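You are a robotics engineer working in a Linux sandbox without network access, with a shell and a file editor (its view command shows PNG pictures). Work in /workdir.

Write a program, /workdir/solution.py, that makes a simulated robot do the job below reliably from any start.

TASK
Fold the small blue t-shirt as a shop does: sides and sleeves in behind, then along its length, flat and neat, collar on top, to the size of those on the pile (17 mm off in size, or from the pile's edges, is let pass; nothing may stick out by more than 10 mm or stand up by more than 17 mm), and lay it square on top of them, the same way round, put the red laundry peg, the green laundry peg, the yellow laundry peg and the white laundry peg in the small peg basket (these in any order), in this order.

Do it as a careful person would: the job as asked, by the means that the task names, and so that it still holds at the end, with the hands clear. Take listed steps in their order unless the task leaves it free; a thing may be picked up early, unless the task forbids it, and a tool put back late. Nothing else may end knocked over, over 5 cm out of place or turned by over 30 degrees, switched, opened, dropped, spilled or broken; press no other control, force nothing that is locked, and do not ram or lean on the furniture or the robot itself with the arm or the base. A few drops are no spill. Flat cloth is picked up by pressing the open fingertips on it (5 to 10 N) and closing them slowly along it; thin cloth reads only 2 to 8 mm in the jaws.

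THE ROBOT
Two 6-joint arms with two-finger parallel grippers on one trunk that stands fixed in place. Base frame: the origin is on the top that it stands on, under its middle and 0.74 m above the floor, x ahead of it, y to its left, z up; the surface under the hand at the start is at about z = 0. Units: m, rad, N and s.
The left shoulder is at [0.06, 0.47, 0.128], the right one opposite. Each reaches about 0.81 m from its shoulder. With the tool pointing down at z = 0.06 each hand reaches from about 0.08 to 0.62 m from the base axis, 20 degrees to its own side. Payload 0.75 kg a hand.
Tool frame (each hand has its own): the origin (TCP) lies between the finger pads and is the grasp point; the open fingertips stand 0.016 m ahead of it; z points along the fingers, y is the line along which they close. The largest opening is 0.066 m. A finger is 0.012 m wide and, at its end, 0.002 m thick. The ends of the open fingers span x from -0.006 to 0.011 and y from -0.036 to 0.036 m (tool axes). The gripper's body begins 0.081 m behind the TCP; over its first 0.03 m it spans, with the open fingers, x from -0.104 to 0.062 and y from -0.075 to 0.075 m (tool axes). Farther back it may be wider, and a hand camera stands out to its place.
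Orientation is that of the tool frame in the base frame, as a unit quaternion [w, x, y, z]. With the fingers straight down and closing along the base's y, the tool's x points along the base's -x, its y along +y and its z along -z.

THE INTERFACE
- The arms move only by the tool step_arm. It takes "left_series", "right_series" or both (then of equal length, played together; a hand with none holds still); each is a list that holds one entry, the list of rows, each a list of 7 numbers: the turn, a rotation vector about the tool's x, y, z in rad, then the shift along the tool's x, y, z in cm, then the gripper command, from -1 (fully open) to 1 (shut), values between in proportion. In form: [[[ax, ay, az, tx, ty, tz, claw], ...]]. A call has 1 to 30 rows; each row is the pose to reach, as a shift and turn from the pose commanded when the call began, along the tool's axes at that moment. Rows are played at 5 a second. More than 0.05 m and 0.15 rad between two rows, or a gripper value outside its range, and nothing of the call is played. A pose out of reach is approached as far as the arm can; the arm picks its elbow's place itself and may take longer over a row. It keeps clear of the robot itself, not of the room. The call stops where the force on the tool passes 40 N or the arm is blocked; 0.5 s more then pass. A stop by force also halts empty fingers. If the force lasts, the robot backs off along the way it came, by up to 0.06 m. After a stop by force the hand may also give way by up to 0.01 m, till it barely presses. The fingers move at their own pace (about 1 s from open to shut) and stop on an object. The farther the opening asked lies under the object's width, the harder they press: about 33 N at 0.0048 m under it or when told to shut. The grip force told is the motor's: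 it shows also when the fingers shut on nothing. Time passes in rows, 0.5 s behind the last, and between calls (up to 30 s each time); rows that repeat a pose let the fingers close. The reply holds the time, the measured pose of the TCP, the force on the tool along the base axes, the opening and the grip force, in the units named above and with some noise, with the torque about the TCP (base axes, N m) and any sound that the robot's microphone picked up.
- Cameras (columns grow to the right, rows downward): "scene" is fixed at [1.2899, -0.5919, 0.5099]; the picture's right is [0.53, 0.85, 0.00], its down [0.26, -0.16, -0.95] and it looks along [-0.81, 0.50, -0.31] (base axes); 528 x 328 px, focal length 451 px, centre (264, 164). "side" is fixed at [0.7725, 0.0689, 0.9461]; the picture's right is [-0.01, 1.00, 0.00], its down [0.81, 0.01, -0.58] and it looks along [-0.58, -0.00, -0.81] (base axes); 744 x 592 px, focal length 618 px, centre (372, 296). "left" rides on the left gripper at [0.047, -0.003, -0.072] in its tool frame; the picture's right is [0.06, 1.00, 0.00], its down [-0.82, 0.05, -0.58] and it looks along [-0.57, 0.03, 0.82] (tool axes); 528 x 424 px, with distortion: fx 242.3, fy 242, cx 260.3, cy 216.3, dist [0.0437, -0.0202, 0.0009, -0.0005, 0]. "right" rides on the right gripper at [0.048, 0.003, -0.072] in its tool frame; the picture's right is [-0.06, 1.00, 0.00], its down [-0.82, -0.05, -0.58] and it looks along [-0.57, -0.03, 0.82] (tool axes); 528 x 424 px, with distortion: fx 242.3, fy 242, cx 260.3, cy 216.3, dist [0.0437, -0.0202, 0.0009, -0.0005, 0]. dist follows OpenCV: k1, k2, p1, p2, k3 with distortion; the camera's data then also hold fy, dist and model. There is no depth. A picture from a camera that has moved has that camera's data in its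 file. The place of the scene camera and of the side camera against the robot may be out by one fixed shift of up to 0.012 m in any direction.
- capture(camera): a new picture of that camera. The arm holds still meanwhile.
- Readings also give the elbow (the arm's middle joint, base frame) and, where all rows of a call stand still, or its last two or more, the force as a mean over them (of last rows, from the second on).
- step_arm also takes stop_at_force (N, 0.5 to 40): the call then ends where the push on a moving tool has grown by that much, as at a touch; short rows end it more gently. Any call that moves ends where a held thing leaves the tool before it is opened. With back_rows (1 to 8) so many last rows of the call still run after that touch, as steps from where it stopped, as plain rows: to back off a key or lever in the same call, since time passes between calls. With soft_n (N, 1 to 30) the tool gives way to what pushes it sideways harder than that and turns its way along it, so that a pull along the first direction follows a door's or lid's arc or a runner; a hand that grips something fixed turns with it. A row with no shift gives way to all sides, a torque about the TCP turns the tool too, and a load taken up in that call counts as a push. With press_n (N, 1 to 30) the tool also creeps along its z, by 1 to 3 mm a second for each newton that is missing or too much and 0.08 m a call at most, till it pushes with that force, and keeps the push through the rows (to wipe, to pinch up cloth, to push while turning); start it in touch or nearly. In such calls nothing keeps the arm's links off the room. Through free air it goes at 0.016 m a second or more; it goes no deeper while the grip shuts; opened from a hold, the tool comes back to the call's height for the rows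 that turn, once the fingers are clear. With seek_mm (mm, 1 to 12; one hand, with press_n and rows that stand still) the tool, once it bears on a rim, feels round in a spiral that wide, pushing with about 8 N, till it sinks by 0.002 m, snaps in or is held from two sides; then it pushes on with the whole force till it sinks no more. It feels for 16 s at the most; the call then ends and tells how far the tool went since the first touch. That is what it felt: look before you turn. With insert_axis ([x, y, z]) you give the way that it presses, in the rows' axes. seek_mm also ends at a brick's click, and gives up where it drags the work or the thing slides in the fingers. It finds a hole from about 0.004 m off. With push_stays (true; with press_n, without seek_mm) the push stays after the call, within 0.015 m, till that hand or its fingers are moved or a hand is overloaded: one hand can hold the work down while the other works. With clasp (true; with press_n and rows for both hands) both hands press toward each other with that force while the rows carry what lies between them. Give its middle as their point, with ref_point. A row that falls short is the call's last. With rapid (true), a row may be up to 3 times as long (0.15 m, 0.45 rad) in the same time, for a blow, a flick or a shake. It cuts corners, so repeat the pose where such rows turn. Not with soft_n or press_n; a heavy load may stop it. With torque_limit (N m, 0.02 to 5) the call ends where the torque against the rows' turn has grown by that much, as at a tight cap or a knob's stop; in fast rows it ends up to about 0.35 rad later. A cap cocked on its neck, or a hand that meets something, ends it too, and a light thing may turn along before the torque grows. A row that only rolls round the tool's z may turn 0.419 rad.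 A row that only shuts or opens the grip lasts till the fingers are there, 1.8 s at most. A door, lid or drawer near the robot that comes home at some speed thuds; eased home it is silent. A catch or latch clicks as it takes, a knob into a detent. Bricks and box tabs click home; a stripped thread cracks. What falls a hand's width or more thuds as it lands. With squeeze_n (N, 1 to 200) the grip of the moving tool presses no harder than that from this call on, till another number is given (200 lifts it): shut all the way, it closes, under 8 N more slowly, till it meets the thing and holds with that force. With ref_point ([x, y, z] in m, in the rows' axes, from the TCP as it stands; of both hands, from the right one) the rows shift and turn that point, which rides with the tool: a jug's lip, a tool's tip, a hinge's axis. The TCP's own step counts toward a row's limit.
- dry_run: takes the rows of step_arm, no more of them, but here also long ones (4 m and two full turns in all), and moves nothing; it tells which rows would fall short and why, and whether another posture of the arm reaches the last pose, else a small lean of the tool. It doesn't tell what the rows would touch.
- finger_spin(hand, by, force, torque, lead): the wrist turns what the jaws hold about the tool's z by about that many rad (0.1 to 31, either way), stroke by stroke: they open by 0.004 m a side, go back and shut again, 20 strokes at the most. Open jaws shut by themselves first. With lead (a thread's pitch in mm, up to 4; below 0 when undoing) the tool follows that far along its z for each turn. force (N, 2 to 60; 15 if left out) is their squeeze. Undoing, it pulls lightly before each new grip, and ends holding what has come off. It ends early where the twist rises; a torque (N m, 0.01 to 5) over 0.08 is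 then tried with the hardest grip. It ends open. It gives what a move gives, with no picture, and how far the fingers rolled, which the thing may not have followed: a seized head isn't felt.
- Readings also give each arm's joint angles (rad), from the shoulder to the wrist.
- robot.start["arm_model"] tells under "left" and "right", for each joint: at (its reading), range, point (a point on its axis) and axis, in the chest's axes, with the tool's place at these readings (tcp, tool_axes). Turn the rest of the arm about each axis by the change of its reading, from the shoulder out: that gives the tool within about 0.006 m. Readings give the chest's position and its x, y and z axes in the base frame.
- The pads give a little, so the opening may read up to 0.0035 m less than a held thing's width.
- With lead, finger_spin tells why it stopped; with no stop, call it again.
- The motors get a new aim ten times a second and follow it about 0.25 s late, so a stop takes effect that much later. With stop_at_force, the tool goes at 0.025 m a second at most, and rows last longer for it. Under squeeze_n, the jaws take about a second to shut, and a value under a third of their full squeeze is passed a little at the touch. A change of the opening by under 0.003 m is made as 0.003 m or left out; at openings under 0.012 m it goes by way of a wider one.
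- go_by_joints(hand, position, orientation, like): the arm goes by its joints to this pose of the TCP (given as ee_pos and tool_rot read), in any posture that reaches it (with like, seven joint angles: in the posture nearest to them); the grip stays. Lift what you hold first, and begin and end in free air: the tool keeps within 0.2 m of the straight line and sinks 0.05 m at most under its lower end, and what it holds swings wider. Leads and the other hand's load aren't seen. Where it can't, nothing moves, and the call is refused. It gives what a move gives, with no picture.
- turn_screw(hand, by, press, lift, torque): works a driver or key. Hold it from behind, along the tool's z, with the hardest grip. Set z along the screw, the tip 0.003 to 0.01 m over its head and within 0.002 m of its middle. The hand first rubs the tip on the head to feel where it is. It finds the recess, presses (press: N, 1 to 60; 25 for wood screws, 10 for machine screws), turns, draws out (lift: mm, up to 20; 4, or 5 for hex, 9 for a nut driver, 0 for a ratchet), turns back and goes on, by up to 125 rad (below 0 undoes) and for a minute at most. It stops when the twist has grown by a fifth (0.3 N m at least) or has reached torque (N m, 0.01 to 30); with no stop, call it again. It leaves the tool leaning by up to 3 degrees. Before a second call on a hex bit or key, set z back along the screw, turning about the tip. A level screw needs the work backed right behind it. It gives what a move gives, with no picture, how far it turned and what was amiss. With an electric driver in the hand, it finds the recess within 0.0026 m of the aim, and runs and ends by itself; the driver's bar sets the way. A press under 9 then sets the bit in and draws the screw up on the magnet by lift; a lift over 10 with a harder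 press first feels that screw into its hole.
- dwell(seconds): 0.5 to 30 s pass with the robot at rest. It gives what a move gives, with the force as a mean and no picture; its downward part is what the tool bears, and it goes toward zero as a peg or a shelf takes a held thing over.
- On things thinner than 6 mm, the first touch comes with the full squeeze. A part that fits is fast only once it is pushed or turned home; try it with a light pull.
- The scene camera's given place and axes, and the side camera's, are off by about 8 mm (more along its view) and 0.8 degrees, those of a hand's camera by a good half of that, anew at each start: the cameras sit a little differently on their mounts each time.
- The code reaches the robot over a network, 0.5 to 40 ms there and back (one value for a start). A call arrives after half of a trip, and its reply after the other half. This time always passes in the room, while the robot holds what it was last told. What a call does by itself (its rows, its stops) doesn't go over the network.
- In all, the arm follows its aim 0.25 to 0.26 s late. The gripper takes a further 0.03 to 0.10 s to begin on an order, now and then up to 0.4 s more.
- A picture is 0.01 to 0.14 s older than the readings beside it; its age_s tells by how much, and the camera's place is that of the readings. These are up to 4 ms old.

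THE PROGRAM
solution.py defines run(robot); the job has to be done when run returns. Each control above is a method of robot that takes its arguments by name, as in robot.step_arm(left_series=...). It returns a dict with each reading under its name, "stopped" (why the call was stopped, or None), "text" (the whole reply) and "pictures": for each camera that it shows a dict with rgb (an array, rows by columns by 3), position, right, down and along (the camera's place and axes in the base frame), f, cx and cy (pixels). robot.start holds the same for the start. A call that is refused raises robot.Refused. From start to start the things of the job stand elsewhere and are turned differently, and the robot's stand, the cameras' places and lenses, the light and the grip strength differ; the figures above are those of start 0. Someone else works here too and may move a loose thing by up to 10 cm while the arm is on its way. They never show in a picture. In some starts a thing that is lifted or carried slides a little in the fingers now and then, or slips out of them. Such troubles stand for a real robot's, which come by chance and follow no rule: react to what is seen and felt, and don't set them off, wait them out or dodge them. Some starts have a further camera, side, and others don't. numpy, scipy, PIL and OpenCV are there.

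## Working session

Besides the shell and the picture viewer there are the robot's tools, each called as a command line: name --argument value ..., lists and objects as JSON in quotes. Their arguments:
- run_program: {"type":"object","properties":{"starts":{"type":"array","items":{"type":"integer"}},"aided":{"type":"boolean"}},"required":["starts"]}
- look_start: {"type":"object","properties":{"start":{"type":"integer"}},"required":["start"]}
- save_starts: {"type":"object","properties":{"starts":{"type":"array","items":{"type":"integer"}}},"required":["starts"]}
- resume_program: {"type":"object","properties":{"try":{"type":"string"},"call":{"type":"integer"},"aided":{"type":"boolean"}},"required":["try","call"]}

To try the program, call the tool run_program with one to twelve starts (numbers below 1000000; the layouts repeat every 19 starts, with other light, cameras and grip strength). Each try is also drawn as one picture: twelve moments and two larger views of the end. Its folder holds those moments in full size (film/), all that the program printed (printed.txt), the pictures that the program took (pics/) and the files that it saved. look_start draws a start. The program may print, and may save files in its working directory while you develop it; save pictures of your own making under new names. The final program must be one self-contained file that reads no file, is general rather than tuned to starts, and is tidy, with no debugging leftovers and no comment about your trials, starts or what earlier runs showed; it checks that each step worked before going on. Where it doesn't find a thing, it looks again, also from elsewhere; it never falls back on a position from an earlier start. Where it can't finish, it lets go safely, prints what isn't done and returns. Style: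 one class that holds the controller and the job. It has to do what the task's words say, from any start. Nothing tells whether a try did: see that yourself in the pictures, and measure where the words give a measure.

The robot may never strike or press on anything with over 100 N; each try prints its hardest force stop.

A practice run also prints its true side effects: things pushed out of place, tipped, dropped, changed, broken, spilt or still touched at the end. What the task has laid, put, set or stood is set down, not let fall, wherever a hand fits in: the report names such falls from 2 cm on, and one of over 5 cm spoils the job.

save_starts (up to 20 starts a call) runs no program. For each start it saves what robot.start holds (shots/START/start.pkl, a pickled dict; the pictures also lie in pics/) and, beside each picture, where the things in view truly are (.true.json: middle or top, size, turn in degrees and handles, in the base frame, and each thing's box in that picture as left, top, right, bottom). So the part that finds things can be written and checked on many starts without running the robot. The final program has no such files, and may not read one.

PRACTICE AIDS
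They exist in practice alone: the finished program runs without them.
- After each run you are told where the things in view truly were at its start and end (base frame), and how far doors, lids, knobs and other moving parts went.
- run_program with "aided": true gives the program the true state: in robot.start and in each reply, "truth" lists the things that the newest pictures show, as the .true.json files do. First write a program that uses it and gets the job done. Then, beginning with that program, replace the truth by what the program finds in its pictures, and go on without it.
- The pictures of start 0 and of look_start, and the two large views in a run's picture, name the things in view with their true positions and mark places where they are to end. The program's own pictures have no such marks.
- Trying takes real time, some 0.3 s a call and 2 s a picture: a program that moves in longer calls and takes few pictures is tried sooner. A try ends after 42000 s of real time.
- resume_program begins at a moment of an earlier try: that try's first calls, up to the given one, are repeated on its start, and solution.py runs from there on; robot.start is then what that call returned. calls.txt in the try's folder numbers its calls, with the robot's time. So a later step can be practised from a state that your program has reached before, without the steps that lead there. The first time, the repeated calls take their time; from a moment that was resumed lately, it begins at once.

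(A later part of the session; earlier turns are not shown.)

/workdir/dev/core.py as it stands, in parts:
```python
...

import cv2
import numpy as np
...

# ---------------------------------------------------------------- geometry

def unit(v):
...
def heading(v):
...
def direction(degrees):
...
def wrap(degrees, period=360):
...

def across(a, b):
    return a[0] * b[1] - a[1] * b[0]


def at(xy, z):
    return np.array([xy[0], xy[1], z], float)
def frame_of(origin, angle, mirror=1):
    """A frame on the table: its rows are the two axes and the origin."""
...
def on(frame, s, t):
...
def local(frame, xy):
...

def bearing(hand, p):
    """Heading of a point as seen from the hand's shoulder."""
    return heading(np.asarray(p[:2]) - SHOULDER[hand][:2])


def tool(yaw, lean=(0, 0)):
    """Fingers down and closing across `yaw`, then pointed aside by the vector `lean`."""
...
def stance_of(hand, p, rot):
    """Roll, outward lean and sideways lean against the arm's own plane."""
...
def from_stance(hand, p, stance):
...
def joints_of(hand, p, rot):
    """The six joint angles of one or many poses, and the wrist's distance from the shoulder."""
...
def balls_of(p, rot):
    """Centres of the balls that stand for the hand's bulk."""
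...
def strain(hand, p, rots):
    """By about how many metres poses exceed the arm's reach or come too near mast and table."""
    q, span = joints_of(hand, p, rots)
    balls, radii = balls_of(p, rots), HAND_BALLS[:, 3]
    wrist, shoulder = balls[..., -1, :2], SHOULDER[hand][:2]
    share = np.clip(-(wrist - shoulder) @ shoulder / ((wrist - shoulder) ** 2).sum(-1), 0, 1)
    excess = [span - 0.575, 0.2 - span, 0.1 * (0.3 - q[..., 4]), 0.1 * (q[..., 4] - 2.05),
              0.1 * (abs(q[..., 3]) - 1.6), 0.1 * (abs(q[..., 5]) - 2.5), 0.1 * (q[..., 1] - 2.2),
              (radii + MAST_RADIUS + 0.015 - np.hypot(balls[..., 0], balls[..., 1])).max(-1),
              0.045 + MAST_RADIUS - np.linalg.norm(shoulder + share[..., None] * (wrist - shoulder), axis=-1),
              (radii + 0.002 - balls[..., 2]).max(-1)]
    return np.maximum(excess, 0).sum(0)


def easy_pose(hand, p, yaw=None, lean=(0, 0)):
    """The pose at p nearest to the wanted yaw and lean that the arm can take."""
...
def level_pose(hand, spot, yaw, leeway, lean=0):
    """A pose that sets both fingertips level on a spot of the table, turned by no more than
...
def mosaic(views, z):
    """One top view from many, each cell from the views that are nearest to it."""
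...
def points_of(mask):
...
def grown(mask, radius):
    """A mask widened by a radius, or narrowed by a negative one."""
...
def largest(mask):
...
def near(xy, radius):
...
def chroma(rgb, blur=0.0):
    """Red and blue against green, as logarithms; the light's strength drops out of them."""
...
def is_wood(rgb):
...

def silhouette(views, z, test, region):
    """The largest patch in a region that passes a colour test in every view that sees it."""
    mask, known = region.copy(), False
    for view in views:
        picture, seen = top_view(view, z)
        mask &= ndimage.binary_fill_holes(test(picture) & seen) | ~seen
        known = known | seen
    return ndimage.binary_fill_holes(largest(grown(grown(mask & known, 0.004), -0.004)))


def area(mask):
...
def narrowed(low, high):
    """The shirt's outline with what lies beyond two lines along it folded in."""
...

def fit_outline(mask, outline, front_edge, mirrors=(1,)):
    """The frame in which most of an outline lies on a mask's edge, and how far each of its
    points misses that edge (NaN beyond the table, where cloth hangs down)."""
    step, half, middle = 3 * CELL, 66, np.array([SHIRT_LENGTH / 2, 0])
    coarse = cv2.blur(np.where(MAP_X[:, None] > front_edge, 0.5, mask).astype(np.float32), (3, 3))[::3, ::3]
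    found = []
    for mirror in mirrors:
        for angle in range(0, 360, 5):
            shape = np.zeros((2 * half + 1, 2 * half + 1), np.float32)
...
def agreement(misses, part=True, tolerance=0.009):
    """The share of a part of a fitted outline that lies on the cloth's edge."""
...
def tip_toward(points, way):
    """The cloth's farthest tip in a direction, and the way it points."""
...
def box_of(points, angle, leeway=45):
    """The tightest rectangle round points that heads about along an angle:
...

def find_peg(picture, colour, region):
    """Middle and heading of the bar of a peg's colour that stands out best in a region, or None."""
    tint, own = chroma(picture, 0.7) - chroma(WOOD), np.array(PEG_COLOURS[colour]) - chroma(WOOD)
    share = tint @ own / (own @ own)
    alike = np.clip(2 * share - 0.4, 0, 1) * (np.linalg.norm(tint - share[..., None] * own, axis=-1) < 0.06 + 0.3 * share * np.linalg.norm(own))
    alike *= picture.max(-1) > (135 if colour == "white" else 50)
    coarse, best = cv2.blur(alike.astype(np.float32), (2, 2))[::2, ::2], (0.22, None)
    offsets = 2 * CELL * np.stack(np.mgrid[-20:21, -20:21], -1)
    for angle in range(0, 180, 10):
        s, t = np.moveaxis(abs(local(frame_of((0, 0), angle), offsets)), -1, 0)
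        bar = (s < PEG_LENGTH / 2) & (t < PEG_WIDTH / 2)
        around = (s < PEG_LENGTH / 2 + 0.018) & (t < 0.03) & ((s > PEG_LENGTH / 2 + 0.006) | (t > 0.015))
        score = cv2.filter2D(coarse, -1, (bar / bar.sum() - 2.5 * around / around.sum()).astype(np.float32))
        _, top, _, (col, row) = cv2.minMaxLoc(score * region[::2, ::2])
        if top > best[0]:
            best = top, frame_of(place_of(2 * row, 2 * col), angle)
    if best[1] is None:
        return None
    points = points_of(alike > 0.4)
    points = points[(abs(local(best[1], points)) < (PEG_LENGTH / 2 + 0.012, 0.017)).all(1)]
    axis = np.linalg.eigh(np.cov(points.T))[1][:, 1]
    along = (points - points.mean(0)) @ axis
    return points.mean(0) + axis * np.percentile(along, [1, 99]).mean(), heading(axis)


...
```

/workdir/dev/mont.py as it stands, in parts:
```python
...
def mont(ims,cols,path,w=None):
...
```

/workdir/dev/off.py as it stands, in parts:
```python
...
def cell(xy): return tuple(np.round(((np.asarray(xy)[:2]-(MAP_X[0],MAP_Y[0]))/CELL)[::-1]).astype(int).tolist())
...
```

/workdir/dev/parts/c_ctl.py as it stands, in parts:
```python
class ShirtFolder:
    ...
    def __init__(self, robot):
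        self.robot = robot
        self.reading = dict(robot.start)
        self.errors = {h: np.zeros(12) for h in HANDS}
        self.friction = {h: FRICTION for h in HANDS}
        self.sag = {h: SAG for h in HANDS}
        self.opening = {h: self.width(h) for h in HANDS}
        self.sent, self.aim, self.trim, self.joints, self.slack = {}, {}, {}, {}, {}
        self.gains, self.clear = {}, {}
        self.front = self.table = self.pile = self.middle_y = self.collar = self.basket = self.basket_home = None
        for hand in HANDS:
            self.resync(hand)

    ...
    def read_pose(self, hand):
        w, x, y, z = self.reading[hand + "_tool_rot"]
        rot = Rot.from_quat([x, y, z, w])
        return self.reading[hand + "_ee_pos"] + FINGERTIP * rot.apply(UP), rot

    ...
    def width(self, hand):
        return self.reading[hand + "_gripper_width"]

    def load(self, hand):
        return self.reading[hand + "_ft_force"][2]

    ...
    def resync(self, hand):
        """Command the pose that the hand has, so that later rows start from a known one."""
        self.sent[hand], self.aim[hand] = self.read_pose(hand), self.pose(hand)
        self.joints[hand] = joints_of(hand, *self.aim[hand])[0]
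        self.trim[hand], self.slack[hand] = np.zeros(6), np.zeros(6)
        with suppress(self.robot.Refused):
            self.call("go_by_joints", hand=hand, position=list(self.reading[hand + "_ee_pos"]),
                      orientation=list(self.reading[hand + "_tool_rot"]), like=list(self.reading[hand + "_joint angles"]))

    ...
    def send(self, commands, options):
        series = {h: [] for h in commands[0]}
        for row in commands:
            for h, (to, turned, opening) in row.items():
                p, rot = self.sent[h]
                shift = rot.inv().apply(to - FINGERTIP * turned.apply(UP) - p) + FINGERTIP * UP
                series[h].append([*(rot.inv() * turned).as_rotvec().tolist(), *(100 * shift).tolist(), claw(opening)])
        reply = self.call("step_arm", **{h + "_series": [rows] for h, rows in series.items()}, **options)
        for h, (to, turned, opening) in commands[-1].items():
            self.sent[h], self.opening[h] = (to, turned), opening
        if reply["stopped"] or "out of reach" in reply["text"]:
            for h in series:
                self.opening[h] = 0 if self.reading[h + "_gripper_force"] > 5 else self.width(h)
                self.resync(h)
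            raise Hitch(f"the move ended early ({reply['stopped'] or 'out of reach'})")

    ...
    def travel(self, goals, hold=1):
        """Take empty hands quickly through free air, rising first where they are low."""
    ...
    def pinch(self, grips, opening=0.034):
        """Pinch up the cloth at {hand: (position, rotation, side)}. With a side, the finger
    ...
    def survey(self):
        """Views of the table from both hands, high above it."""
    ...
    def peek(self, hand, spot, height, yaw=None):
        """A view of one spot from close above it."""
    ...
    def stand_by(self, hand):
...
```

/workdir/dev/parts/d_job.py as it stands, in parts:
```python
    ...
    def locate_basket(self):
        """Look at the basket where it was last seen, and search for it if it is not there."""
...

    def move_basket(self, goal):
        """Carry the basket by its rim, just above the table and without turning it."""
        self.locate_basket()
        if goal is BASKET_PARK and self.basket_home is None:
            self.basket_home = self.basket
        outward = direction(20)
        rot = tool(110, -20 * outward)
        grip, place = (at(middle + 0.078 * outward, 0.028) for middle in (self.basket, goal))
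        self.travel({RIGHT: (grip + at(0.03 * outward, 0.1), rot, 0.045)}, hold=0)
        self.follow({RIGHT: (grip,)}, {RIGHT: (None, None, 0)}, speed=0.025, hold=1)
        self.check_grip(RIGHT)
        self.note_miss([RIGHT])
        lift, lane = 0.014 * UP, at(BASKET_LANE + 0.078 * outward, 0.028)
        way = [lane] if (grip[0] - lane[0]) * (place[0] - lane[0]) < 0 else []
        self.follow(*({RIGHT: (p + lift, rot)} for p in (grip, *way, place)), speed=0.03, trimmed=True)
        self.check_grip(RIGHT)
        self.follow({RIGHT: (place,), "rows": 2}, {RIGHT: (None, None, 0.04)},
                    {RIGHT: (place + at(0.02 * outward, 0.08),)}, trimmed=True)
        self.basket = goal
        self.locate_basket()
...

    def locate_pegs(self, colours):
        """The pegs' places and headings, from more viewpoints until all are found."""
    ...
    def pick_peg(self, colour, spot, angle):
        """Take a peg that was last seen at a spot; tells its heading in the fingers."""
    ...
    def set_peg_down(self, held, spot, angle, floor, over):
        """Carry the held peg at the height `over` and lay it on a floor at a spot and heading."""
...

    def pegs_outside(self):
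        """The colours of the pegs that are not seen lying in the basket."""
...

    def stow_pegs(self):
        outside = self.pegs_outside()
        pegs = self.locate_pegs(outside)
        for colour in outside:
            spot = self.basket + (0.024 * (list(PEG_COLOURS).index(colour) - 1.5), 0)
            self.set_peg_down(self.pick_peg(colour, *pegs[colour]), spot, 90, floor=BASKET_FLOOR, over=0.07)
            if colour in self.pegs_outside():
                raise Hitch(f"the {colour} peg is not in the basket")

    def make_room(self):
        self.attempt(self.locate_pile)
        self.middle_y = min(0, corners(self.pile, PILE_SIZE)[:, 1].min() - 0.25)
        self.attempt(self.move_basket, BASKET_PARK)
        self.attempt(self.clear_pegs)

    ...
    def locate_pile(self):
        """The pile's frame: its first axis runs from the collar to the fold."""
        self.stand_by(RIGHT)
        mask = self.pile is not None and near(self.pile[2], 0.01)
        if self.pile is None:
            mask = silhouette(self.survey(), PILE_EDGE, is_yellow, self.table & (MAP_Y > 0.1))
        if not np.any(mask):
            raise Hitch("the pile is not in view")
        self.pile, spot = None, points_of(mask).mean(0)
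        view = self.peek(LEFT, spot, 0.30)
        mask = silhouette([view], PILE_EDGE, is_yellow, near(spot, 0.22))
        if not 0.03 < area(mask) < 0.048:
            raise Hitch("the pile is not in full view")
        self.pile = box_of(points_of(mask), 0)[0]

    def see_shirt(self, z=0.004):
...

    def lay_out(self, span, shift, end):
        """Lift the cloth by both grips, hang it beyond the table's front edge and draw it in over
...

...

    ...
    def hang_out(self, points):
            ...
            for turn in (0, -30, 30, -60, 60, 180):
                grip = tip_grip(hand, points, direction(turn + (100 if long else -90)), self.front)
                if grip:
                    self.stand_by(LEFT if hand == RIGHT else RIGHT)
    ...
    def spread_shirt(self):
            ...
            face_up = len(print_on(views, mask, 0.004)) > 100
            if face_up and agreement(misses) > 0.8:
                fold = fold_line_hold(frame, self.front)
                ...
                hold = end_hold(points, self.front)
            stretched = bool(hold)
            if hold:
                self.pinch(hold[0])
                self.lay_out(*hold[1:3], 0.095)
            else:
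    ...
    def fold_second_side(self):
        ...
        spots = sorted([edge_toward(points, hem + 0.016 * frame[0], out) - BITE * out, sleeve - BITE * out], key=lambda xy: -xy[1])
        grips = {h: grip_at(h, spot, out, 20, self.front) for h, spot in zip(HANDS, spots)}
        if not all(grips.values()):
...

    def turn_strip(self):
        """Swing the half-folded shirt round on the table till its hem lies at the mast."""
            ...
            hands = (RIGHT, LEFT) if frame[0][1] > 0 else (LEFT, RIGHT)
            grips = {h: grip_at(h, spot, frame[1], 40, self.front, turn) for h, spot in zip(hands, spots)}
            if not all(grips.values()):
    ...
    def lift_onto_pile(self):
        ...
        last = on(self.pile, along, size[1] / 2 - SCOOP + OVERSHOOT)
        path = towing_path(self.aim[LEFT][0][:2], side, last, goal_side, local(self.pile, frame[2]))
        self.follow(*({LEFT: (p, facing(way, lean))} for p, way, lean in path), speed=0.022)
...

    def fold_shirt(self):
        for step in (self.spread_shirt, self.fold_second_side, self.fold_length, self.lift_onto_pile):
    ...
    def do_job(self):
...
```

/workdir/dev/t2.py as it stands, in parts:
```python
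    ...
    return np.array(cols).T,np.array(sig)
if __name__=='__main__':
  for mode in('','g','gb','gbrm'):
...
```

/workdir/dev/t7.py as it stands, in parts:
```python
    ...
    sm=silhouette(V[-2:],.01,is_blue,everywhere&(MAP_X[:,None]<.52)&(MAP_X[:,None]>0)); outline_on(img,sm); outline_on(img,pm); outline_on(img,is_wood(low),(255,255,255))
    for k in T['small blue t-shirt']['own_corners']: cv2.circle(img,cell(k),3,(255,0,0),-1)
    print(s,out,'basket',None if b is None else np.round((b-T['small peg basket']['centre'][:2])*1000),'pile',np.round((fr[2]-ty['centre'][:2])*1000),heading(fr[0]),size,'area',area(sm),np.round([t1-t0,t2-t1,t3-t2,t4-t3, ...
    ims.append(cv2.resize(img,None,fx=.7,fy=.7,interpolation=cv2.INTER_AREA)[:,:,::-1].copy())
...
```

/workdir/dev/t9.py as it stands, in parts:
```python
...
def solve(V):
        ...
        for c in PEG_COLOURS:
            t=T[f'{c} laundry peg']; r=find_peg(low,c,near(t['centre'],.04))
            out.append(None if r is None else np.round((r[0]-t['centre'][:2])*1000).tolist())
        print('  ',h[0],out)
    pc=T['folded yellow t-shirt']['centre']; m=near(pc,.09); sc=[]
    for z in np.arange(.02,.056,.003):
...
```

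```bash
cd /workdir/dev; python - <<'E'
s=open('parts/a_geo.py').read()
a=s.index('import cv2'); b=s.index('# ---------------------------------------------------------------- geometry')
s=s[:a]+'''from contextlib import suppress

import cv2
import numpy as np
from scipy import ndimage
from scipy.spatial.transform import Rotation as Rot

# The robot. Hand positions are those of the fingertips; angles are in degrees, joints in radians.
LEFT, RIGHT = "left", "right"
HANDS = (LEFT, RIGHT)
SIDE = {LEFT: 1, RIGHT: -1}
SHOULDER = {h: np.array([0.06, 0.47 * SIDE[h], 0.128]) for h in HANDS}
FINGERTIP = 0.016
UPPER_ARM, FOREARM, HAND_LENGTH = 0.306, 0.300, 0.1997 + FINGERTIP
FRICTION = np.array([0.004, 0.015, 0.008, 0.003, 0.004, 0.006])  # how far each joint trails
SAG = np.array([0, 0.008, 0.004, 0, 0.008, 0])
STIFFNESS = 2500  # N/m at the fingertips
FULL_OPENING = 0.066
MAST_RADIUS = 0.03
HAND_BALLS = np.array([[0, 0.055, -0.11, 0.026], [0, -0.055, -0.11, 0.026], [-0.075, 0, -0.115, 0.034],
                       [0.045, 0, -0.10, 0.02], [0, 0, -0.12, 0.04], [0, 0, -0.17, 0.04], [0, 0, -0.216, 0.04]])
UP = np.array([0.0, 0.0, 1.0])
DOWN = Rot.from_matrix(np.diag([-1.0, 1.0, -1.0]))

# Poses for looking, as x, y, z, roll and outward lean of the left hand; the right hand mirrors them.
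OVERLOOK = (0.27, 0.20, 0.44, 158, 44)
STAND_BY = (0.30, 0.36, 0.265, 0, 0)
TOUR = ((0.30, 0.22, 0.265, 0, 0), (0.25, 0.25, 0.175, -20, -12), (0.28, 0.18, 0.185, -80, 10),
        (0.33, 0.35, 0.285, -150, 20), (0.245, 0.175, 0.385, -158, 32), (0.36, 0.20, 0.185, -158, 10),
        (0.38, 0.42, 0.245, -60, 0), (0.30, 0.18, 0.285, 70, 10), (0.34, 0.15, 0.175, 100, 15),
        (0.255, 0.165, 0.225, 158, 35), (0.30, 0.34, 0.345, 158, 25), (0.245, 0.195, 0.405, 158, 32))

# The top view of the table: rows run along x, columns along y.
CELL = 0.0015
MAP_X = np.arange(-0.20, 0.68, CELL)
MAP_Y = np.arange(-0.66, 0.78, CELL)
WOOD = np.array([150.0, 110.0, 75.0])  # every picture is balanced so that the table has this colour
WICKER = np.array([153.0, 116.0, 66.0])

# The shirt, measured along it from the hem (s) and across it from its middle (t).
HALF_SHIRT = np.array([(0, 0.158), (0.26, 0.158), (0.25, 0.18), (0.335, 0.232), (0.39, 0.15), (0.436, 0.05)])
SHIRT = np.vstack([HALF_SHIRT, [(0.428, 0)], HALF_SHIRT[::-1] * (1, -1)])
SHIRT_LENGTH = 0.436
CORNERS = ((0, 0.158, 135), (0, -0.158, -135), (0.335, 0.232, 85), (0.335, -0.232, -85))  # s, t, pointing
PILE_SIZE, PILE_TOP, PILE_EDGE = np.array([0.229, 0.189]), 0.042, 0.033
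PACKET_SIZE = np.array([0.224, 0.184])

# How it is handled.
BITE = 0.024  # how much of an edge a pinch takes
FOLD_LINE = 0.0945
FOLD_BULGE, LENGTH_SLACK = 0.003, 0.045  # the cloth that the rounding of the folds uses up
TURN_GRIPS = (0.05, 0.375)
SHOULDER_GRIP = 0.392
BALANCE = 0.097  # from the fold to the folded shirt's centre of mass
SCOOP, OVERSHOOT = 0.032, 0.015

# Pegs and basket, and where they wait while the shirt needs the room.
PEG_LENGTH, PEG_WIDTH, PEG_TOP = 0.076, 0.016, 0.013
PEG_COLOURS = {"red": (0.88, -0.22), "green": (-0.3, -0.53), "yellow": (0.25, -0.92), "white": (0.06, -0.11)}
PEG_LIMIT = -0.372
BASKET_RADIUS, BASKET_TOP, BASKET_FLOOR = 0.093, 0.05, 0.006
BASKET_PARK, BASKET_LANE = np.array([-0.08, -0.21]), np.array([0.06, -0.21])


class Hitch(Exception):
    """A step has not worked; it may when tried again."""


class Spoilt(Hitch):
    """The folding has to start afresh."""


'''+s[b:]
s=s.replace('''def across(a, b):
    return a[0] * b[1] - a[1] * b[0]


''','')
s=s.replace('''def bearing(hand, p):''','''def corners(frame, size):
    return on(frame, *(np.array([[1, 1, -1, -1], [1, -1, -1, 1]]) * size[:, None] / 2))


def rotated(v, angle):
    return v @ frame_of((0, 0), angle)[:2]


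def bearing(hand, p):''')
s=s.replace('''              (radii + 0.002 - balls[..., 2]).max(-1)]''','''              (radii + np.where(balls[..., 0] - radii < 0.015, BASKET_TOP + 0.008, 0.002) - balls[..., 2]).max(-1)]''')
s+='''
def viewpoint(hand, x, y, z, roll, lean):
    p = np.array([x, y * SIDE[hand], z])
    return p, from_stance(hand, p, (roll * SIDE[hand], lean, 0)), FULL_OPENING


def rows_to(begin, step, speed, turn):
    """Rows from `begin` to the goals of one step, all hands arriving together."""
    end = {h: [old if new is None else new for old, new in zip(begin[h], (*step.get(h, ()), None, None, None))] for h in begin}
    stances = {h: (stance_of(h, *begin[h][:2]), stance_of(h, *end[h][:2])) for h in begin}

    def between(h, f):
        p = begin[h][0] + f * (end[h][0] - begin[h][0])
        rot = from_stance(h, p, stances[h][0] + f * (stances[h][1] - stances[h][0]))
        return p, rot, begin[h][2] + f * (end[h][2] - begin[h][2]) if step.get("ramp") else end[h][2]

    count = max(step.get("rows", 1), *(int(np.ceil(np.linalg.norm(end[h][0] - begin[h][0]) / speed - 0.01)) for h in begin))
    while True:
        rows = [{h: between(h, k / count) for h in begin} for k in range(count + 1)]
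        widest = max((a[h][1].inv() * b[h][1]).magnitude() for h in begin for a, b in zip(rows, rows[1:]))
        if widest <= turn:
            return rows[1:]
        count = max(count + 1, int(count * widest / turn))


def split(last, row, scale):
    """The row, in as many parts as the limit on a row's length asks for."""
    turns = {h: (last[h][1].inv() * row[h][1]).as_rotvec() for h in row}
    size = max(max(np.linalg.norm(row[h][0] - last[h][0]) / 0.047, np.linalg.norm(turns[h]) / 0.145) for h in row)
    count = max(1, int(np.ceil(size / scale)))
    return [{h: (last[h][0] + f * (row[h][0] - last[h][0]), last[h][1] * Rot.from_rotvec(f * turns[h]), row[h][2])
             for h in row} for f in np.arange(1, count + 1) / count]


def fit_lag(senses, lags):
    """For each joint, the part of its lag that goes with the sense of its last move, and the steady part."""
    return np.array([np.linalg.solve([[s @ s + 1, s.sum()], [s.sum(), len(s) + 1]], [s @ d, d.sum()])
                     for s, d in zip(senses, lags)]).T


def towing_path(start, side, last, last_side):
    """Positions, headings and leans for a hand that tows the folded shirt by its side: along a
    curve that brings it in line with the pile, up over the pile's edge, and down to `last`."""
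    length, straight = 0.14, 0.13
    a, d = start - length * side, last - (length + straight) * last_side
    b, c = a + 0.4 * np.linalg.norm(d - a) * side, d - 0.4 * np.linalg.norm(d - a) * last_side
    path = []
    for f in np.linspace(0.1, 1, 10):
        way = unit((1 - f) ** 2 * (b - a) + 2 * f * (1 - f) * (c - b) + f * f * (d - c))
        path.append(((1 - f) ** 3 * a + 3 * f * (1 - f) * ((1 - f) * b + f * c) + f ** 3 * d + length * way, way))
    path += [(last - left * last_side, last_side) for left in (0.05, 0.03, 0.012, 0)]
    heights = np.array([(0, 0.056), (0.012, 0.08), (0.03, 0.105), (0.05, 0.115), (0.13, 0.12), (0.21, 0.10), (0.30, 0.03)])
    return [(at(xy, np.interp((last - xy) @ last_side, *heights.T)), way, 35 + 7 * k / len(path)) for k, (xy, way) in enumerate(path)]


def bar(middle, angle):
    """Points along a peg."""
    return middle + np.linspace(-0.5, 0.5, 9)[:, None] * PEG_LENGTH * direction(angle)


def free_place(bars, front):
    """A place and heading at the table's right end that keeps a finger's room from these pegs."""
    for y, angle, margin in ((-0.475, 90, 0.03), (-0.395, 0, 0.055)):
        for x in np.arange(0.24, front - margin, 0.005):
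            spot = np.array([x, y])
            if np.linalg.norm(bar(spot, angle)[:, None] - np.vstack(bars), axis=2).min() > 0.035:
                return spot, angle
    raise Hitch("there is no room to lay a peg aside")


def peg_pose(spot, angle):
    """The right hand's pose for taking a peg."""
    own = bearing(RIGHT, spot)
    yaw = own + wrap(angle - own, 180)
    p, rot = easy_pose(RIGHT, at(spot, 0.005), yaw)
    return p + 0.012 * abs(rot.apply([0, 1, 0])[2]) * UP, rot


def turned_to(spot, rot, angle):
    """The right hand's rotation turned about the upright by an angle, or by half a turn
    more or less where that suits the arm better."""
    rots = Rot.from_rotvec(np.outer(angle + np.array([0, 180]), UP), degrees=True) * rot
    p = at(spot, 0.02)
    return rots[int(np.argmin(abs(joints_of(RIGHT, p, rots)[0][:, 5]) + 100 * strain(RIGHT, p, rots)))]


'''
open('parts/a_geo.py','w').write(s)

s=open('parts/b_vis.py').read()
s=s.replace('''def find_peg(picture, colour, region):
    """Middle and heading of the bar of a peg's colour that stands out best in a region, or None."""
    tint, own = chroma(picture, 0.7) - chroma(WOOD), np.array(PEG_COLOURS[colour]) - chroma(WOOD)''','''def find_peg(picture, colour, region, ground=WOOD):
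    """Middle and heading of the bar of a peg's colour that stands out best in a region, or None."""
    tint, own = chroma(picture, 0.7) - chroma(ground), np.array(PEG_COLOURS[colour]) - chroma(ground)''')
s=s.replace('''def silhouette(''','''def front_edge(picture):
    """The x at which the table ends."""
    table = largest(grown(is_wood(picture), -0.003))[:, abs(MAP_Y) < 0.3]
    return float(np.median(MAP_X[len(MAP_X) - 1 - np.argmax(table[::-1], 0)])) + 0.003


def silhouette(''')
s=s.rstrip('\n')+'\n\n\n'
open('parts/b_vis.py','w').write(s)

s=open('parts/d_job.py').read()
s=s.replace("towing_path(self.aim[LEFT][0][:2], side, last, goal_side, local(self.pile, frame[2]))","towing_path(self.aim[LEFT][0][:2], side, last, goal_side)")
a=s.index('    def pegs_outside'); b=s.index('    def make_room')
s=s[:a]+'''    def stow_pegs(self):
        outside = [c for c in PEG_COLOURS if c not in self.stowed]
        pegs = self.locate_pegs(outside)
        self.locate_basket()
        for colour in outside:
            spot = self.basket + (0.024 * (list(PEG_COLOURS).index(colour) - 1.5), 0)
            self.set_peg_down(self.pick_peg(colour, *pegs[colour]), spot, 90, floor=BASKET_FLOOR, over=0.07)
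            picture = mosaic([self.locate_basket()], PEG_TOP + BASKET_FLOOR)
            if not find_peg(picture, colour, near(self.basket, 0.06), WICKER):
                raise Hitch(f"the {colour} peg is not in the basket")
            self.stowed.append(colour)

'''+s[b:]
s=s.replace('''    def lay_out(''','''    def grip_at(self, hand, spot, side, leeway, turn=0):
        """A grip for `pinch` that leaves the wrist room for a turn, or None where none fits."""
        fingers = spot + np.outer([-0.3, 1], 0.03 * side)
        if fingers[:, 0].max() > self.front - 0.004 or (abs(local(self.pile, fingers)) < PILE_SIZE / 2 + 0.015).all(1).any():
            return None
        own = bearing(hand, spot)
        yaw = own + wrap(heading(side) + 90 - own + turn / 2, 180) - turn / 2
        pose = level_pose(hand, spot, yaw, leeway) or level_pose(hand, spot, yaw + 180, leeway)
        return pose and (*pose, side)

    def hold_at(self, spots, sides, turn):
        """Grips for both hands at two spots that lie side by side along y after a turn, or None."""
        order = np.argsort([-rotated(spot, turn)[1] for spot in spots])
        grips = {h: self.grip_at(h, spots[i], sides[i], 55, turn) for h, i in zip(HANDS, order)}
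        return grips if abs(turn) < 105 and all(grips.values()) else None

    def end_hold(self, points):
        """A hold at the two ends of cloth that lies drawn out: grips, span and shift, or None."""
        frame, size = box_of(points, 90)
        tips, sides = np.array([tip_toward(points, way) for way in (frame[0], -frame[0])]).transpose(1, 0, 2)
        spots = tips - 0.8 * BITE * sides
        grips = size[0] > 0.38 and self.hold_at(spots, sides, wrap(90 - heading(spots[0] - spots[1])))
        return grips and (grips, min(np.linalg.norm(spots[0] - spots[1]) + 0.015, 0.47), 0)

    def corner_hold(self, frame, misses, points, face_up):
        """The best hold at two corners of the shirt that are seen lying free: grips, span and shift, or None."""
        found, options = {}, []
        for k, (s, t, angle) in enumerate(CORNERS):
            seen = agreement(misses, np.linalg.norm(OUTLINE - (s, t), axis=1) < 0.085, 0.014)
            close = points[np.linalg.norm(points - on(frame, s, t), axis=1) < 0.05]
            if seen > 0.65 and len(close) > 150:
                side = direction(angle) @ frame[:2]
                found[k] = tip_toward(close, side)[0] - BITE * side, side, seen, (s, t) - BITE * direction(angle)
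        for pair in ((0, 1), (0, 2), (1, 3)):
            if all(k in found for k in pair):
                spots, sides, seen, marks = (np.array(x) for x in zip(*(found[k] for k in pair)))
                inward = on(frame, SHIRT_LENGTH / 2, 0) - spots.mean(0)
                line = spots[0] - spots[1]
                for turn in wrap(np.array([90, -90]) - heading(line)):
                    grips = self.hold_at(spots, sides, turn)
                    turns_over = rotated(inward, turn)[0] < 0
                    if grips:
                        cost = (turns_over == face_up) + abs(turn) / 400 - seen.mean() + HOLD_BIAS * (pair == (0, 1))
                        options.append((cost, grips, np.linalg.norm(marks[0] - marks[1]), -rotated(inward, turn)[1]))
        return min(options, key=lambda option: option[0])[1:] if options else None

    def fold_first_side(self, frame):
        """Lift the flat shirt by a fold line and lay it out, print down with that side on top;
        False if no fold line is within reach."""
        for out in sorted((frame[1], -frame[1]), key=lambda v: -v[0]):
            spots, turn = on(frame, np.array([0.017, 0.39]), np.zeros(2)) + FOLD_LINE * out, -heading(out)
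            grips = self.hold_at(spots, (0.5 * out, 0.5 * out), turn)
            if grips:
                self.pinch({h: (p, rot, np.zeros(2)) for h, (p, rot, _) in grips.items()}, 0.03)
                self.lay_out(0.377, -0.015 * rotated(frame[0], turn)[1], min(0.125, self.front - 0.355))
                return True
        return False

    def lay_out(''')
s=s.replace('''                grip = tip_grip(hand, points, direction(turn + (100 if long else -90)), self.front)
''','''                tip, side = tip_toward(points, direction(turn + (100 if long else -90)))
                grip = self.grip_at(hand, tip - 0.8 * BITE * side, side, 60)
''')
a=s.index('            if face_up and agreement'); b=s.index('            stretched = bool(hold)')
s=s[:a]+'''            if face_up and agreement(misses) > 0.8 and self.fold_first_side(frame):
                return
            hold = area(mask) > 0.055 and self.corner_hold(frame, misses, points, face_up)
            if not hold and not stretched:
                hold = self.end_hold(points)
'''+s[b:]
s=s.replace("self.lay_out(*hold[1:3], 0.095)","self.lay_out(*hold[1:], 0.095)")
s=s.replace("grip_at(h, spot, out, 20, self.front)","self.grip_at(h, spot, out, 20)").replace("grip_at(h, spot, frame[1], 40, self.front, turn)","self.grip_at(h, spot, 0.4 * frame[1], 40, turn)")
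s=s.replace('''        mask = self.pile is not None and near(self.pile[2], 0.01)
        if self.pile is None:
            mask = silhouette(self.survey(), PILE_EDGE, is_yellow, self.table & (MAP_Y > 0.1))
        if not np.any(mask):
            raise Hitch("the pile is not in view")
        self.pile, spot = None, points_of(mask).mean(0)
        view = self.peek(LEFT, spot, 0.30)
        mask = silhouette([view], PILE_EDGE, is_yellow, near(spot, 0.22))
        if not 0.03 < area(mask) < 0.048:
            raise Hitch("the pile is not in full view")
        self.pile = box_of(points_of(mask), 0)[0]
''','''        spot = np.array([0.3, 0.42]) if self.pile is None else self.pile[2]
        for height in (0.30, 0.36, 0.30, 0.36):
            mask = silhouette([self.peek(LEFT, spot, height)], PILE_EDGE, is_yellow, self.table & (MAP_Y > 0.05))
            if mask.any():
                frame = box_of(points_of(mask), 0)[0]
                if 0.03 < area(mask) < 0.048 and np.linalg.norm(frame[2] - spot) < 0.04:
                    self.pile = frame
                    return
                spot = frame[2]
        raise Hitch("the pile is not in full view")
''').replace('''        self.stand_by(RIGHT)
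        spot = np.array([0.3, 0.42])''','''        spot = np.array([0.3, 0.42])''')
s=s.replace("def fold_shirt","def fold_shirt",1)
open('parts/d_job.py','w').write(s)
s=open('parts/c_ctl.py').read()
s=s.replace("        self.gains, self.clear = {}, {}\n","        self.gains, self.clear, self.stowed = {}, {}, []\n")
open('parts/c_ctl.py','w').write(s)
s=open('parts/b_vis.py').read()
s=s.replace('''def fit_outline(''','''OUTLINE = narrowed(-1, 1)
HOLD_BIAS = 0.0


def fit_outline(''')
open('parts/b_vis.py','w').write(s)
E
cat > mk.sh <<'E'
#!/bin/bash
cd /workdir/dev; cat parts/a_geo.py parts/b_vis.py parts/c_ctl.py parts/d_job.py > core.py; python -m pyflakes core.py 2>/dev/null; python -c "import core"; wc -l core.py
E
chmod +x mk.sh; ./mk.sh; ls /workdir/shots/pics 2>/dev/null | head; find /workdir -name '*.true.json' | head -3
```

```text
1307 core.py
/workdir/shots/3/pics/000_side.true.json
/workdir/shots/3/pics/000_scene.true.json
/workdir/shots/3/pics/000_right.true.json
```

```bash
cd /workdir/dev; cat > fake.py <<'E'
"""kinematic dry run of the job over the 19 layouts with scripted cloth"""
import sys,json,glob,traceback; sys.path.insert(0,'/workdir/dev')
import core; from core import *
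np.set_printoptions(precision=3,suppress=True,linewidth=200)
def truth(n):
    T={}
    for f in glob.glob(f'/workdir/shots/{n}/pics/*.true.json'):
        d=json.load(open(f)); d=d if isinstance(d,list) else next(v for v in d.values() if isinstance(v,list))
        for t in d:
            if 'centre' in t: T[t['name']]=t
    return T
class Robot:
    class Refused(Exception): pass
    def __init__(s):
        s.P={LEFT:(np.array([.396,.469,.19]),tool(0)),RIGHT:(np.array([.28,-.31,.34]),tool(0))}; s.w={h:.066 for h in HANDS}; s.held=.003; s.clock=0; s.worst={}; s.tag=''; s.start=s.reply()
    def reply(s):
        r=dict(stopped=None,text='',clock=s.clock)
        for h in HANDS:
            p,rot=s.P[h]; x,y,z,w=rot.as_quat(); low=p[2]-abs(rot.apply([0,1,0])[2])*s.w[h]/2
            r.update({h+'_ee_pos':p-FINGERTIP*rot.apply(UP),h+'_tool_rot':np.array([w,x,y,z]),h+'_gripper_width':s.w[h],h+'_gripper_force':0,h+'_ft_force':np.array([0,0,max(0,2500*(.003-low))]),h+'_joint angles':np.zeros(7)})
        return r
    def go_by_joints(s,**k): return s.reply()
    def step_arm(s,rapid=False,stop_at_force=None,**k):
        for key,(rows,) in k.items():
            h=key[:-7]; p0,r0=s.P[h]; t0=p0-FINGERTIP*r0.apply(UP); last=np.zeros(6); assert len(rows)<=30
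            for row in rows:
                row=np.array(row); sc=3 if rapid else 1
                assert np.linalg.norm(row[3:6]-last[3:])<=5*sc,('shift',s.tag); assert (Rot.from_rotvec(last[:3]).inv()*Rot.from_rotvec(row[:3])).magnitude()<=.15*sc,('turn',s.tag); last=row[:6]
                rot=r0*Rot.from_rotvec(row[:3]); p=t0+r0.apply(row[3:6]/100)+FINGERTIP*rot.apply(UP); s.check(h,p,rot)
            s.P[h]=p,rot; s.w[h]=max(s.held,(1-row[6])*.033)
        s.clock+=len(rows)*.2+.5
        if min(np.linalg.norm(a-b)-ra-rb for a,ra in zip(balls_of(*s.P[LEFT]),HAND_BALLS[:,3]) for b,rb in zip(balls_of(*s.P[RIGHT]),HAND_BALLS[:,3]))<.01: s.worst[s.tag,'both','hands']=1
        return s.reply()
    def check(s,h,p,rot):
        for k,v in limits(h,p,rot).items():
            if v>s.worst.get((s.tag,h[0],k),0): s.worst[s.tag,h[0],k]=round(float(v),3)
def limits(h,p,rot):
    q,span=joints_of(h,p,rot); B=balls_of(p,rot); R=HAND_BALLS[:,3]; w,sh=B[-1,:2],SHOULDER[h][:2]; f=np.clip(-(w-sh)@sh/((w-sh)@(w-sh)),0,1)
    return dict(span=span-.59,near=.18-span,pitchlo=.15-q[4],pitchhi=q[4]-2.17,twist=abs(q[3])-2.2,roll=abs(q[5])-2.98,mast=(R+.028-np.hypot(B[:,0],B[:,1])).max(),arm=.06-np.linalg.norm(sh+f*(w-sh)),table=(R-B[:,2]).max(),
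                basket=((R+.053-B[:,2])*(np.linalg.norm(B[:,:2]-BASKET_PARK,axis=1)<.095+R*.7)).max())
def poly(P):
    m=np.zeros((len(MAP_X),len(MAP_Y)),np.uint8); cv2.fillPoly(m,[np.round((P-(MAP_X[0],MAP_Y[0]))/CELL)[:,::-1].astype(np.int32)],1); return m>0
class Fake(ShirtFolder):
    def __init__(s,n):
        s.n=n; s.T=truth(n); super().__init__(Robot()); s.friction={h:np.zeros(6)+1e-9 for h in HANDS}; s.sag={h:np.zeros(6) for h in HANDS}; s.log=[]
        s.pegs={c:(np.array(s.T[c+' laundry peg']['centre'][:2]),s.T[c+' laundry peg']['yaw']) for c in PEG_COLOURS}; s.bk=np.array(s.T['small peg basket']['centre'][:2])
        s.F=frame_of(s.T['small blue t-shirt']['centre'][:2],0); s.shape=np.array([(0,-.11),(.04,-.1),(.12,0),(.05,.1),(-.08,.03)]); s.up=n%2==0; s.k=0
        core.find_peg=lambda pic,c,*a: s.pegs[c]; core.mosaic=lambda *a: np.zeros((len(MAP_X),len(MAP_Y),3),np.uint8); core.find_basket=lambda *a: s.bk.copy(); core.print_on=lambda *a: [0]*500*s.up
    def attempt(s,step,*a,**k):
        old=s.robot.tag; s.robot.tag=step.__name__
        try: return step(*a)
        finally: s.robot.tag=old
    def look(s,h): return None
    def calibrate(s): s.front=[.466,.5,.535][s.n%3]; s.table=(MAP_X[:,None]<s.front+.03)&(MAP_Y>-.56); s.travel({h:viewpoint(h,*STAND_BY) for h in HANDS})
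    def locate_pile(s):
        t=s.T['folded yellow t-shirt']; s.pile=frame_of(t['centre'][:2],wrap(t['yaw']-90,180)); s.peek(LEFT,s.pile[2],.3)
    def release(s,*a): s.at={h:s.aim[h][0][:2] for h in HANDS}; super().release(*a)
    def follow(s,*st,**k):
        if s.robot.tag=='move_basket' and s.opening[RIGHT]==0: s.bk=s.aim[RIGHT][0][:2]-.078*direction(20)
        super().follow(*st,**k)
        if s.robot.tag=='turn_strip' and s.opening[RIGHT]==0 and s.aim[RIGHT][0][2]<.011: s.at={h:s.aim[h][0][:2] for h in HANDS}; s.rigid()
    def pick_peg(s,c,*a): s.c=c; s.robot.held=.016; return super().pick_peg(c,*a)
    def set_peg_down(s,held,spot,angle,**k): super().set_peg_down(held,spot,angle,**k); s.pegs[s.c]=(spot,angle); s.robot.held=.003
    def see_shirt(s,z=0): s.survey(); return None,poly(on(s.F,*s.shape.T))&s.table
    def pinch(s,g,*a): super().pinch(g,*a); s.g={h:local(s.F,s.aim[h][0][:2]) for h in g}
    def rigid(s,far=None):
        a,b=s.g[LEFT],s.g[RIGHT]; A,B=s.at[LEFT],s.at[RIGHT]; old=np.linalg.det(s.F[:2])
        for m in ([round(old)] if far is None else (1,-1)):
            F=frame_of((0,0),heading(A-B)-m*heading(a-b),m); F[2]=(A+B)/2-on(F,*(a+b)/2)
            if far is None or on(F,*far)[0]>(A+B)[0]/2: break
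        s.up^=bool(m!=round(old)); s.F=F
    def hang_out(s,p): s.log.append('hang'); super().hang_out(p); s.F=frame_of((.19,.08),heading((.2,-.435))); s.shape=np.array([(0,0),(.1,.08),(.47,0),(.12,-.08)])
    def lay_out(s,*a):
        super().lay_out(*a); s.k+=1
        if s.k==1:
            s.log.append('ends'); m=1 if s.n%4<2 else -1
            if s.n%5<3: s.g={LEFT:np.array([.01,.145]),RIGHT:np.array([.33,-.21])}; s.shape=np.vstack([SHIRT[:8],SHIRT[8:10],[(.24,-.1)]])
            else: s.g={LEFT:np.array([.33,.21]),RIGHT:np.array([.33,-.21])}; s.shape=np.clip(SHIRT,-1,(.35,1))
            if m<0: s.g={LEFT:s.g[RIGHT],RIGHT:s.g[LEFT]}
            s.rigid((.335,.232) if s.n%5<3 else (0,0))
        else: s.log.append(str(np.round([*s.g.values()],2).tolist()).replace(' ','')); s.rigid((.218,0)); s.shape=SHIRT
    def fold_first_side(s,f):
        ok=super().fold_first_side(f)
        if ok: s.shape=narrowed(-.0945,1)*(1,-np.sign(s.g[LEFT][1]))
        return ok
    def fold_second_side(s): super().fold_second_side(); s.shape=narrowed(-.092,.092)
    def fold_length(s):
        super().fold_length(); e=s.ends; s.F=frame_of((e-.044,0),0); s.shape=np.array([(0,-.092),(0,.092),(.224,.092),(.224,-.092)]); s.log.append(f'packet x {e-.044:.3f}')
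    def check_grip(s,*h): s.ends=s.aim[LEFT][0][0]; super().check_grip(*h)
if __name__=='__main__':
  for n in (map(int,sys.argv[1:]) if sys.argv[1:] else range(19)):
    c=Fake(n)
    try: c.do_job()
    except Exception as e: print(n,'FAIL',''.join(traceback.format_exception(e)[-3:]))
    print(n,'front',c.front,'t',round(c.robot.clock),*c.log,'|',{'.'.join(k):v for k,v in c.robot.worst.items()})
E
time python fake.py 0 1 2 3
```

```text
0 FAIL   File "/workdir/dev/core.py", line 1230, in turn_strip
    frame = self.see_strip()[0]
            ~~~~~~~~~~~~~~^^
  File "/workdir/dev/core.py", line 1200, in see_strip
    raise Spoilt("the sides are not folded in neatly")
core.Spoilt: the sides are not folded in neatly

0 front 0.466 t 237 hang ends hang [[0.02,0.0],[0.45,0.0]] [[0.02,-0.14],[0.33,-0.21]] [[0.02,0.09],[0.39,0.09]] | {'spread_shirt.r.span': 0.009, 'turn_strip.r.span': 0.0}
1 FAIL   File "/workdir/dev/core.py", line 1230, in turn_strip
    frame = self.see_strip()[0]
            ~~~~~~~~~~~~~~^^
  File "/workdir/dev/core.py", line 1200, in see_strip
    raise Spoilt("the sides are not folded in neatly")
core.Spoilt: the sides are not folded in neatly

1 front 0.5 t 233 hang ends hang [[0.02,0.0],[0.45,0.0]] [[0.02,-0.09],[0.39,-0.09]] | {'spread_shirt.r.span': 0.009}
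2 FAIL   File "/workdir/dev/core.py", line 1230, in turn_strip
    frame = self.see_strip()[0]
            ~~~~~~~~~~~~~~^^
  File "/workdir/dev/core.py", line 1200, in see_strip
    raise Spoilt("the sides are not folded in neatly")
core.Spoilt: the sides are not folded in neatly

2 front 0.535 t 232 hang ends hang [[0.02,0.0],[0.45,0.0]] [[0.02,-0.09],[0.39,-0.09]] | {'spread_shirt.r.span': 0.0}
3 FAIL   File "/workdir/dev/fake.py", line 51, in attempt
    try: return step(*a)
                ~~~~^^^^
  File "/workdir/dev/core.py", line 1160, in spread_shirt
    raise Spoilt("the shirt does not come flat")
core.Spoilt: the shirt does not come flat

3 front 0.466 t 343 hang ends [[0.02,-0.14],[0.02,0.14]] [[0.02,-0.14],[0.02,0.14]] [[0.02,-0.14],[0.02,0.14]] [[0.02,-0.14],[0.02,0.14]] [[0.02,-0.14],[0.02,0.14]] [[0.02,-0.14],[0.02,0.14]] [[0.02,-0.14],[0.02,0.14]] [[0.02,-0.14],[0.02,0.14]] [[0.02,-0.14],[0.02,0.14]] [[0.02,-0.14],[0.02,0.14]] | {}
real	0m17.718s
user	0m17.660s
sys	0m0.219s
```

```bash
cd /workdir/dev; python - <<'E'
s=open('parts/d_job.py').read()
s=s.replace('''                        cost = (turns_over == face_up) + abs(turn) / 400 - seen.mean() + HOLD_BIAS * (pair == (0, 1))
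''','''                        idle = abs(turn) < 30 and not turns_over and agreement(misses) > FLAT
                        cost = (turns_over == face_up) + 2 * idle + abs(turn) / 400 - seen.mean() + HOLD_BIAS * (pair == (0, 1))
''').replace("agreement(misses) > 0.8 and","agreement(misses) > FLAT and")
open('parts/d_job.py','w').write(s)
s=open('parts/a_geo.py').read()
s=s.replace("BITE = 0.024","FLAT = 0.8  # the share of the outline that a flat shirt shows\nBITE = 0.024")
open('parts/a_geo.py','w').write(s)
s=open('fake.py').read()
s=s.replace("s.opening[RIGHT]==0 and s.aim[RIGHT][0][2]<.011:","s.opening[RIGHT]==0 and .009<s.aim[RIGHT][0][2]<.011:")
s=s.replace("s.shape=np.vstack([SHIRT[:8],SHIRT[8:10],[(.24,-.1)]])","s.shape=np.vstack([SHIRT[:10],[(.22,-.12)]])")
s=s.replace("    def see_shirt(s,z=0): s.survey(); return None,poly(on(s.F,*s.shape.T))&s.table","""    def see_shirt(s,z=0):
        s.survey(); m=poly(on(s.F,*s.shape.T))&s.table; i=np.dstack([m*200]*3).astype(np.uint8); ims.append(i); return None,m
    def corner_hold(s,f,mis,*a):
        for xy,e in zip(on(f,*OUTLINE.T),mis): cv2.circle(ims[-1],cell(xy),3,(0,255,0) if abs(e)<.009 else (0,0,255),-1)
        return super().corner_hold(f,mis,*a)""")
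s=s.replace("def truth(n):","from off import cell,mont\nims=[]\ndef truth(n):")
s+="  mont([cv2.resize(i[100:,180:700],None,fx=.3,fy=.3,interpolation=cv2.INTER_AREA) for i in ims[:40]],10,'a.png')\n"
open('fake.py','w').write(s)
E
./mk.sh; python fake.py 0 1 3 2>&1 | grep -v '^ *[~^]*$'
```

```text
1309 core.py
0 FAIL   File "/workdir/dev/core.py", line 1232, in turn_strip
    frame = self.see_strip()[0]
  File "/workdir/dev/core.py", line 1202, in see_strip
    raise Spoilt("the sides are not folded in neatly")
core.Spoilt: the sides are not folded in neatly
0 front 0.466 t 237 hang ends hang [[0.02,0.0],[0.45,0.0]] [[0.02,-0.14],[0.33,-0.21]] [[0.02,0.09],[0.39,0.09]] | {'turn_strip.r.span': 0.0}
1 FAIL   File "/workdir/dev/core.py", line 1232, in turn_strip
    frame = self.see_strip()[0]
  File "/workdir/dev/core.py", line 1202, in see_strip
    raise Spoilt("the sides are not folded in neatly")
core.Spoilt: the sides are not folded in neatly
1 front 0.5 t 233 hang ends hang [[0.02,0.0],[0.45,0.0]] [[0.02,-0.09],[0.39,-0.09]] | {}
3 FAIL   File "/workdir/dev/core.py", line 1232, in turn_strip
    frame = self.see_strip()[0]
  File "/workdir/dev/core.py", line 1202, in see_strip
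    raise Spoilt("the sides are not folded in neatly")
core.Spoilt: the sides are not folded in neatly
3 front 0.466 t 221 hang ends [[0.02,-0.14],[0.02,0.14]] [[0.02,0.15],[0.33,0.21]] [[0.02,-0.09],[0.39,-0.09]] | {'spread_shirt.l.span': 0.01, 'spread_shirt.r.roll': 0.142, 'turn_strip.r.span': 0.0}
```

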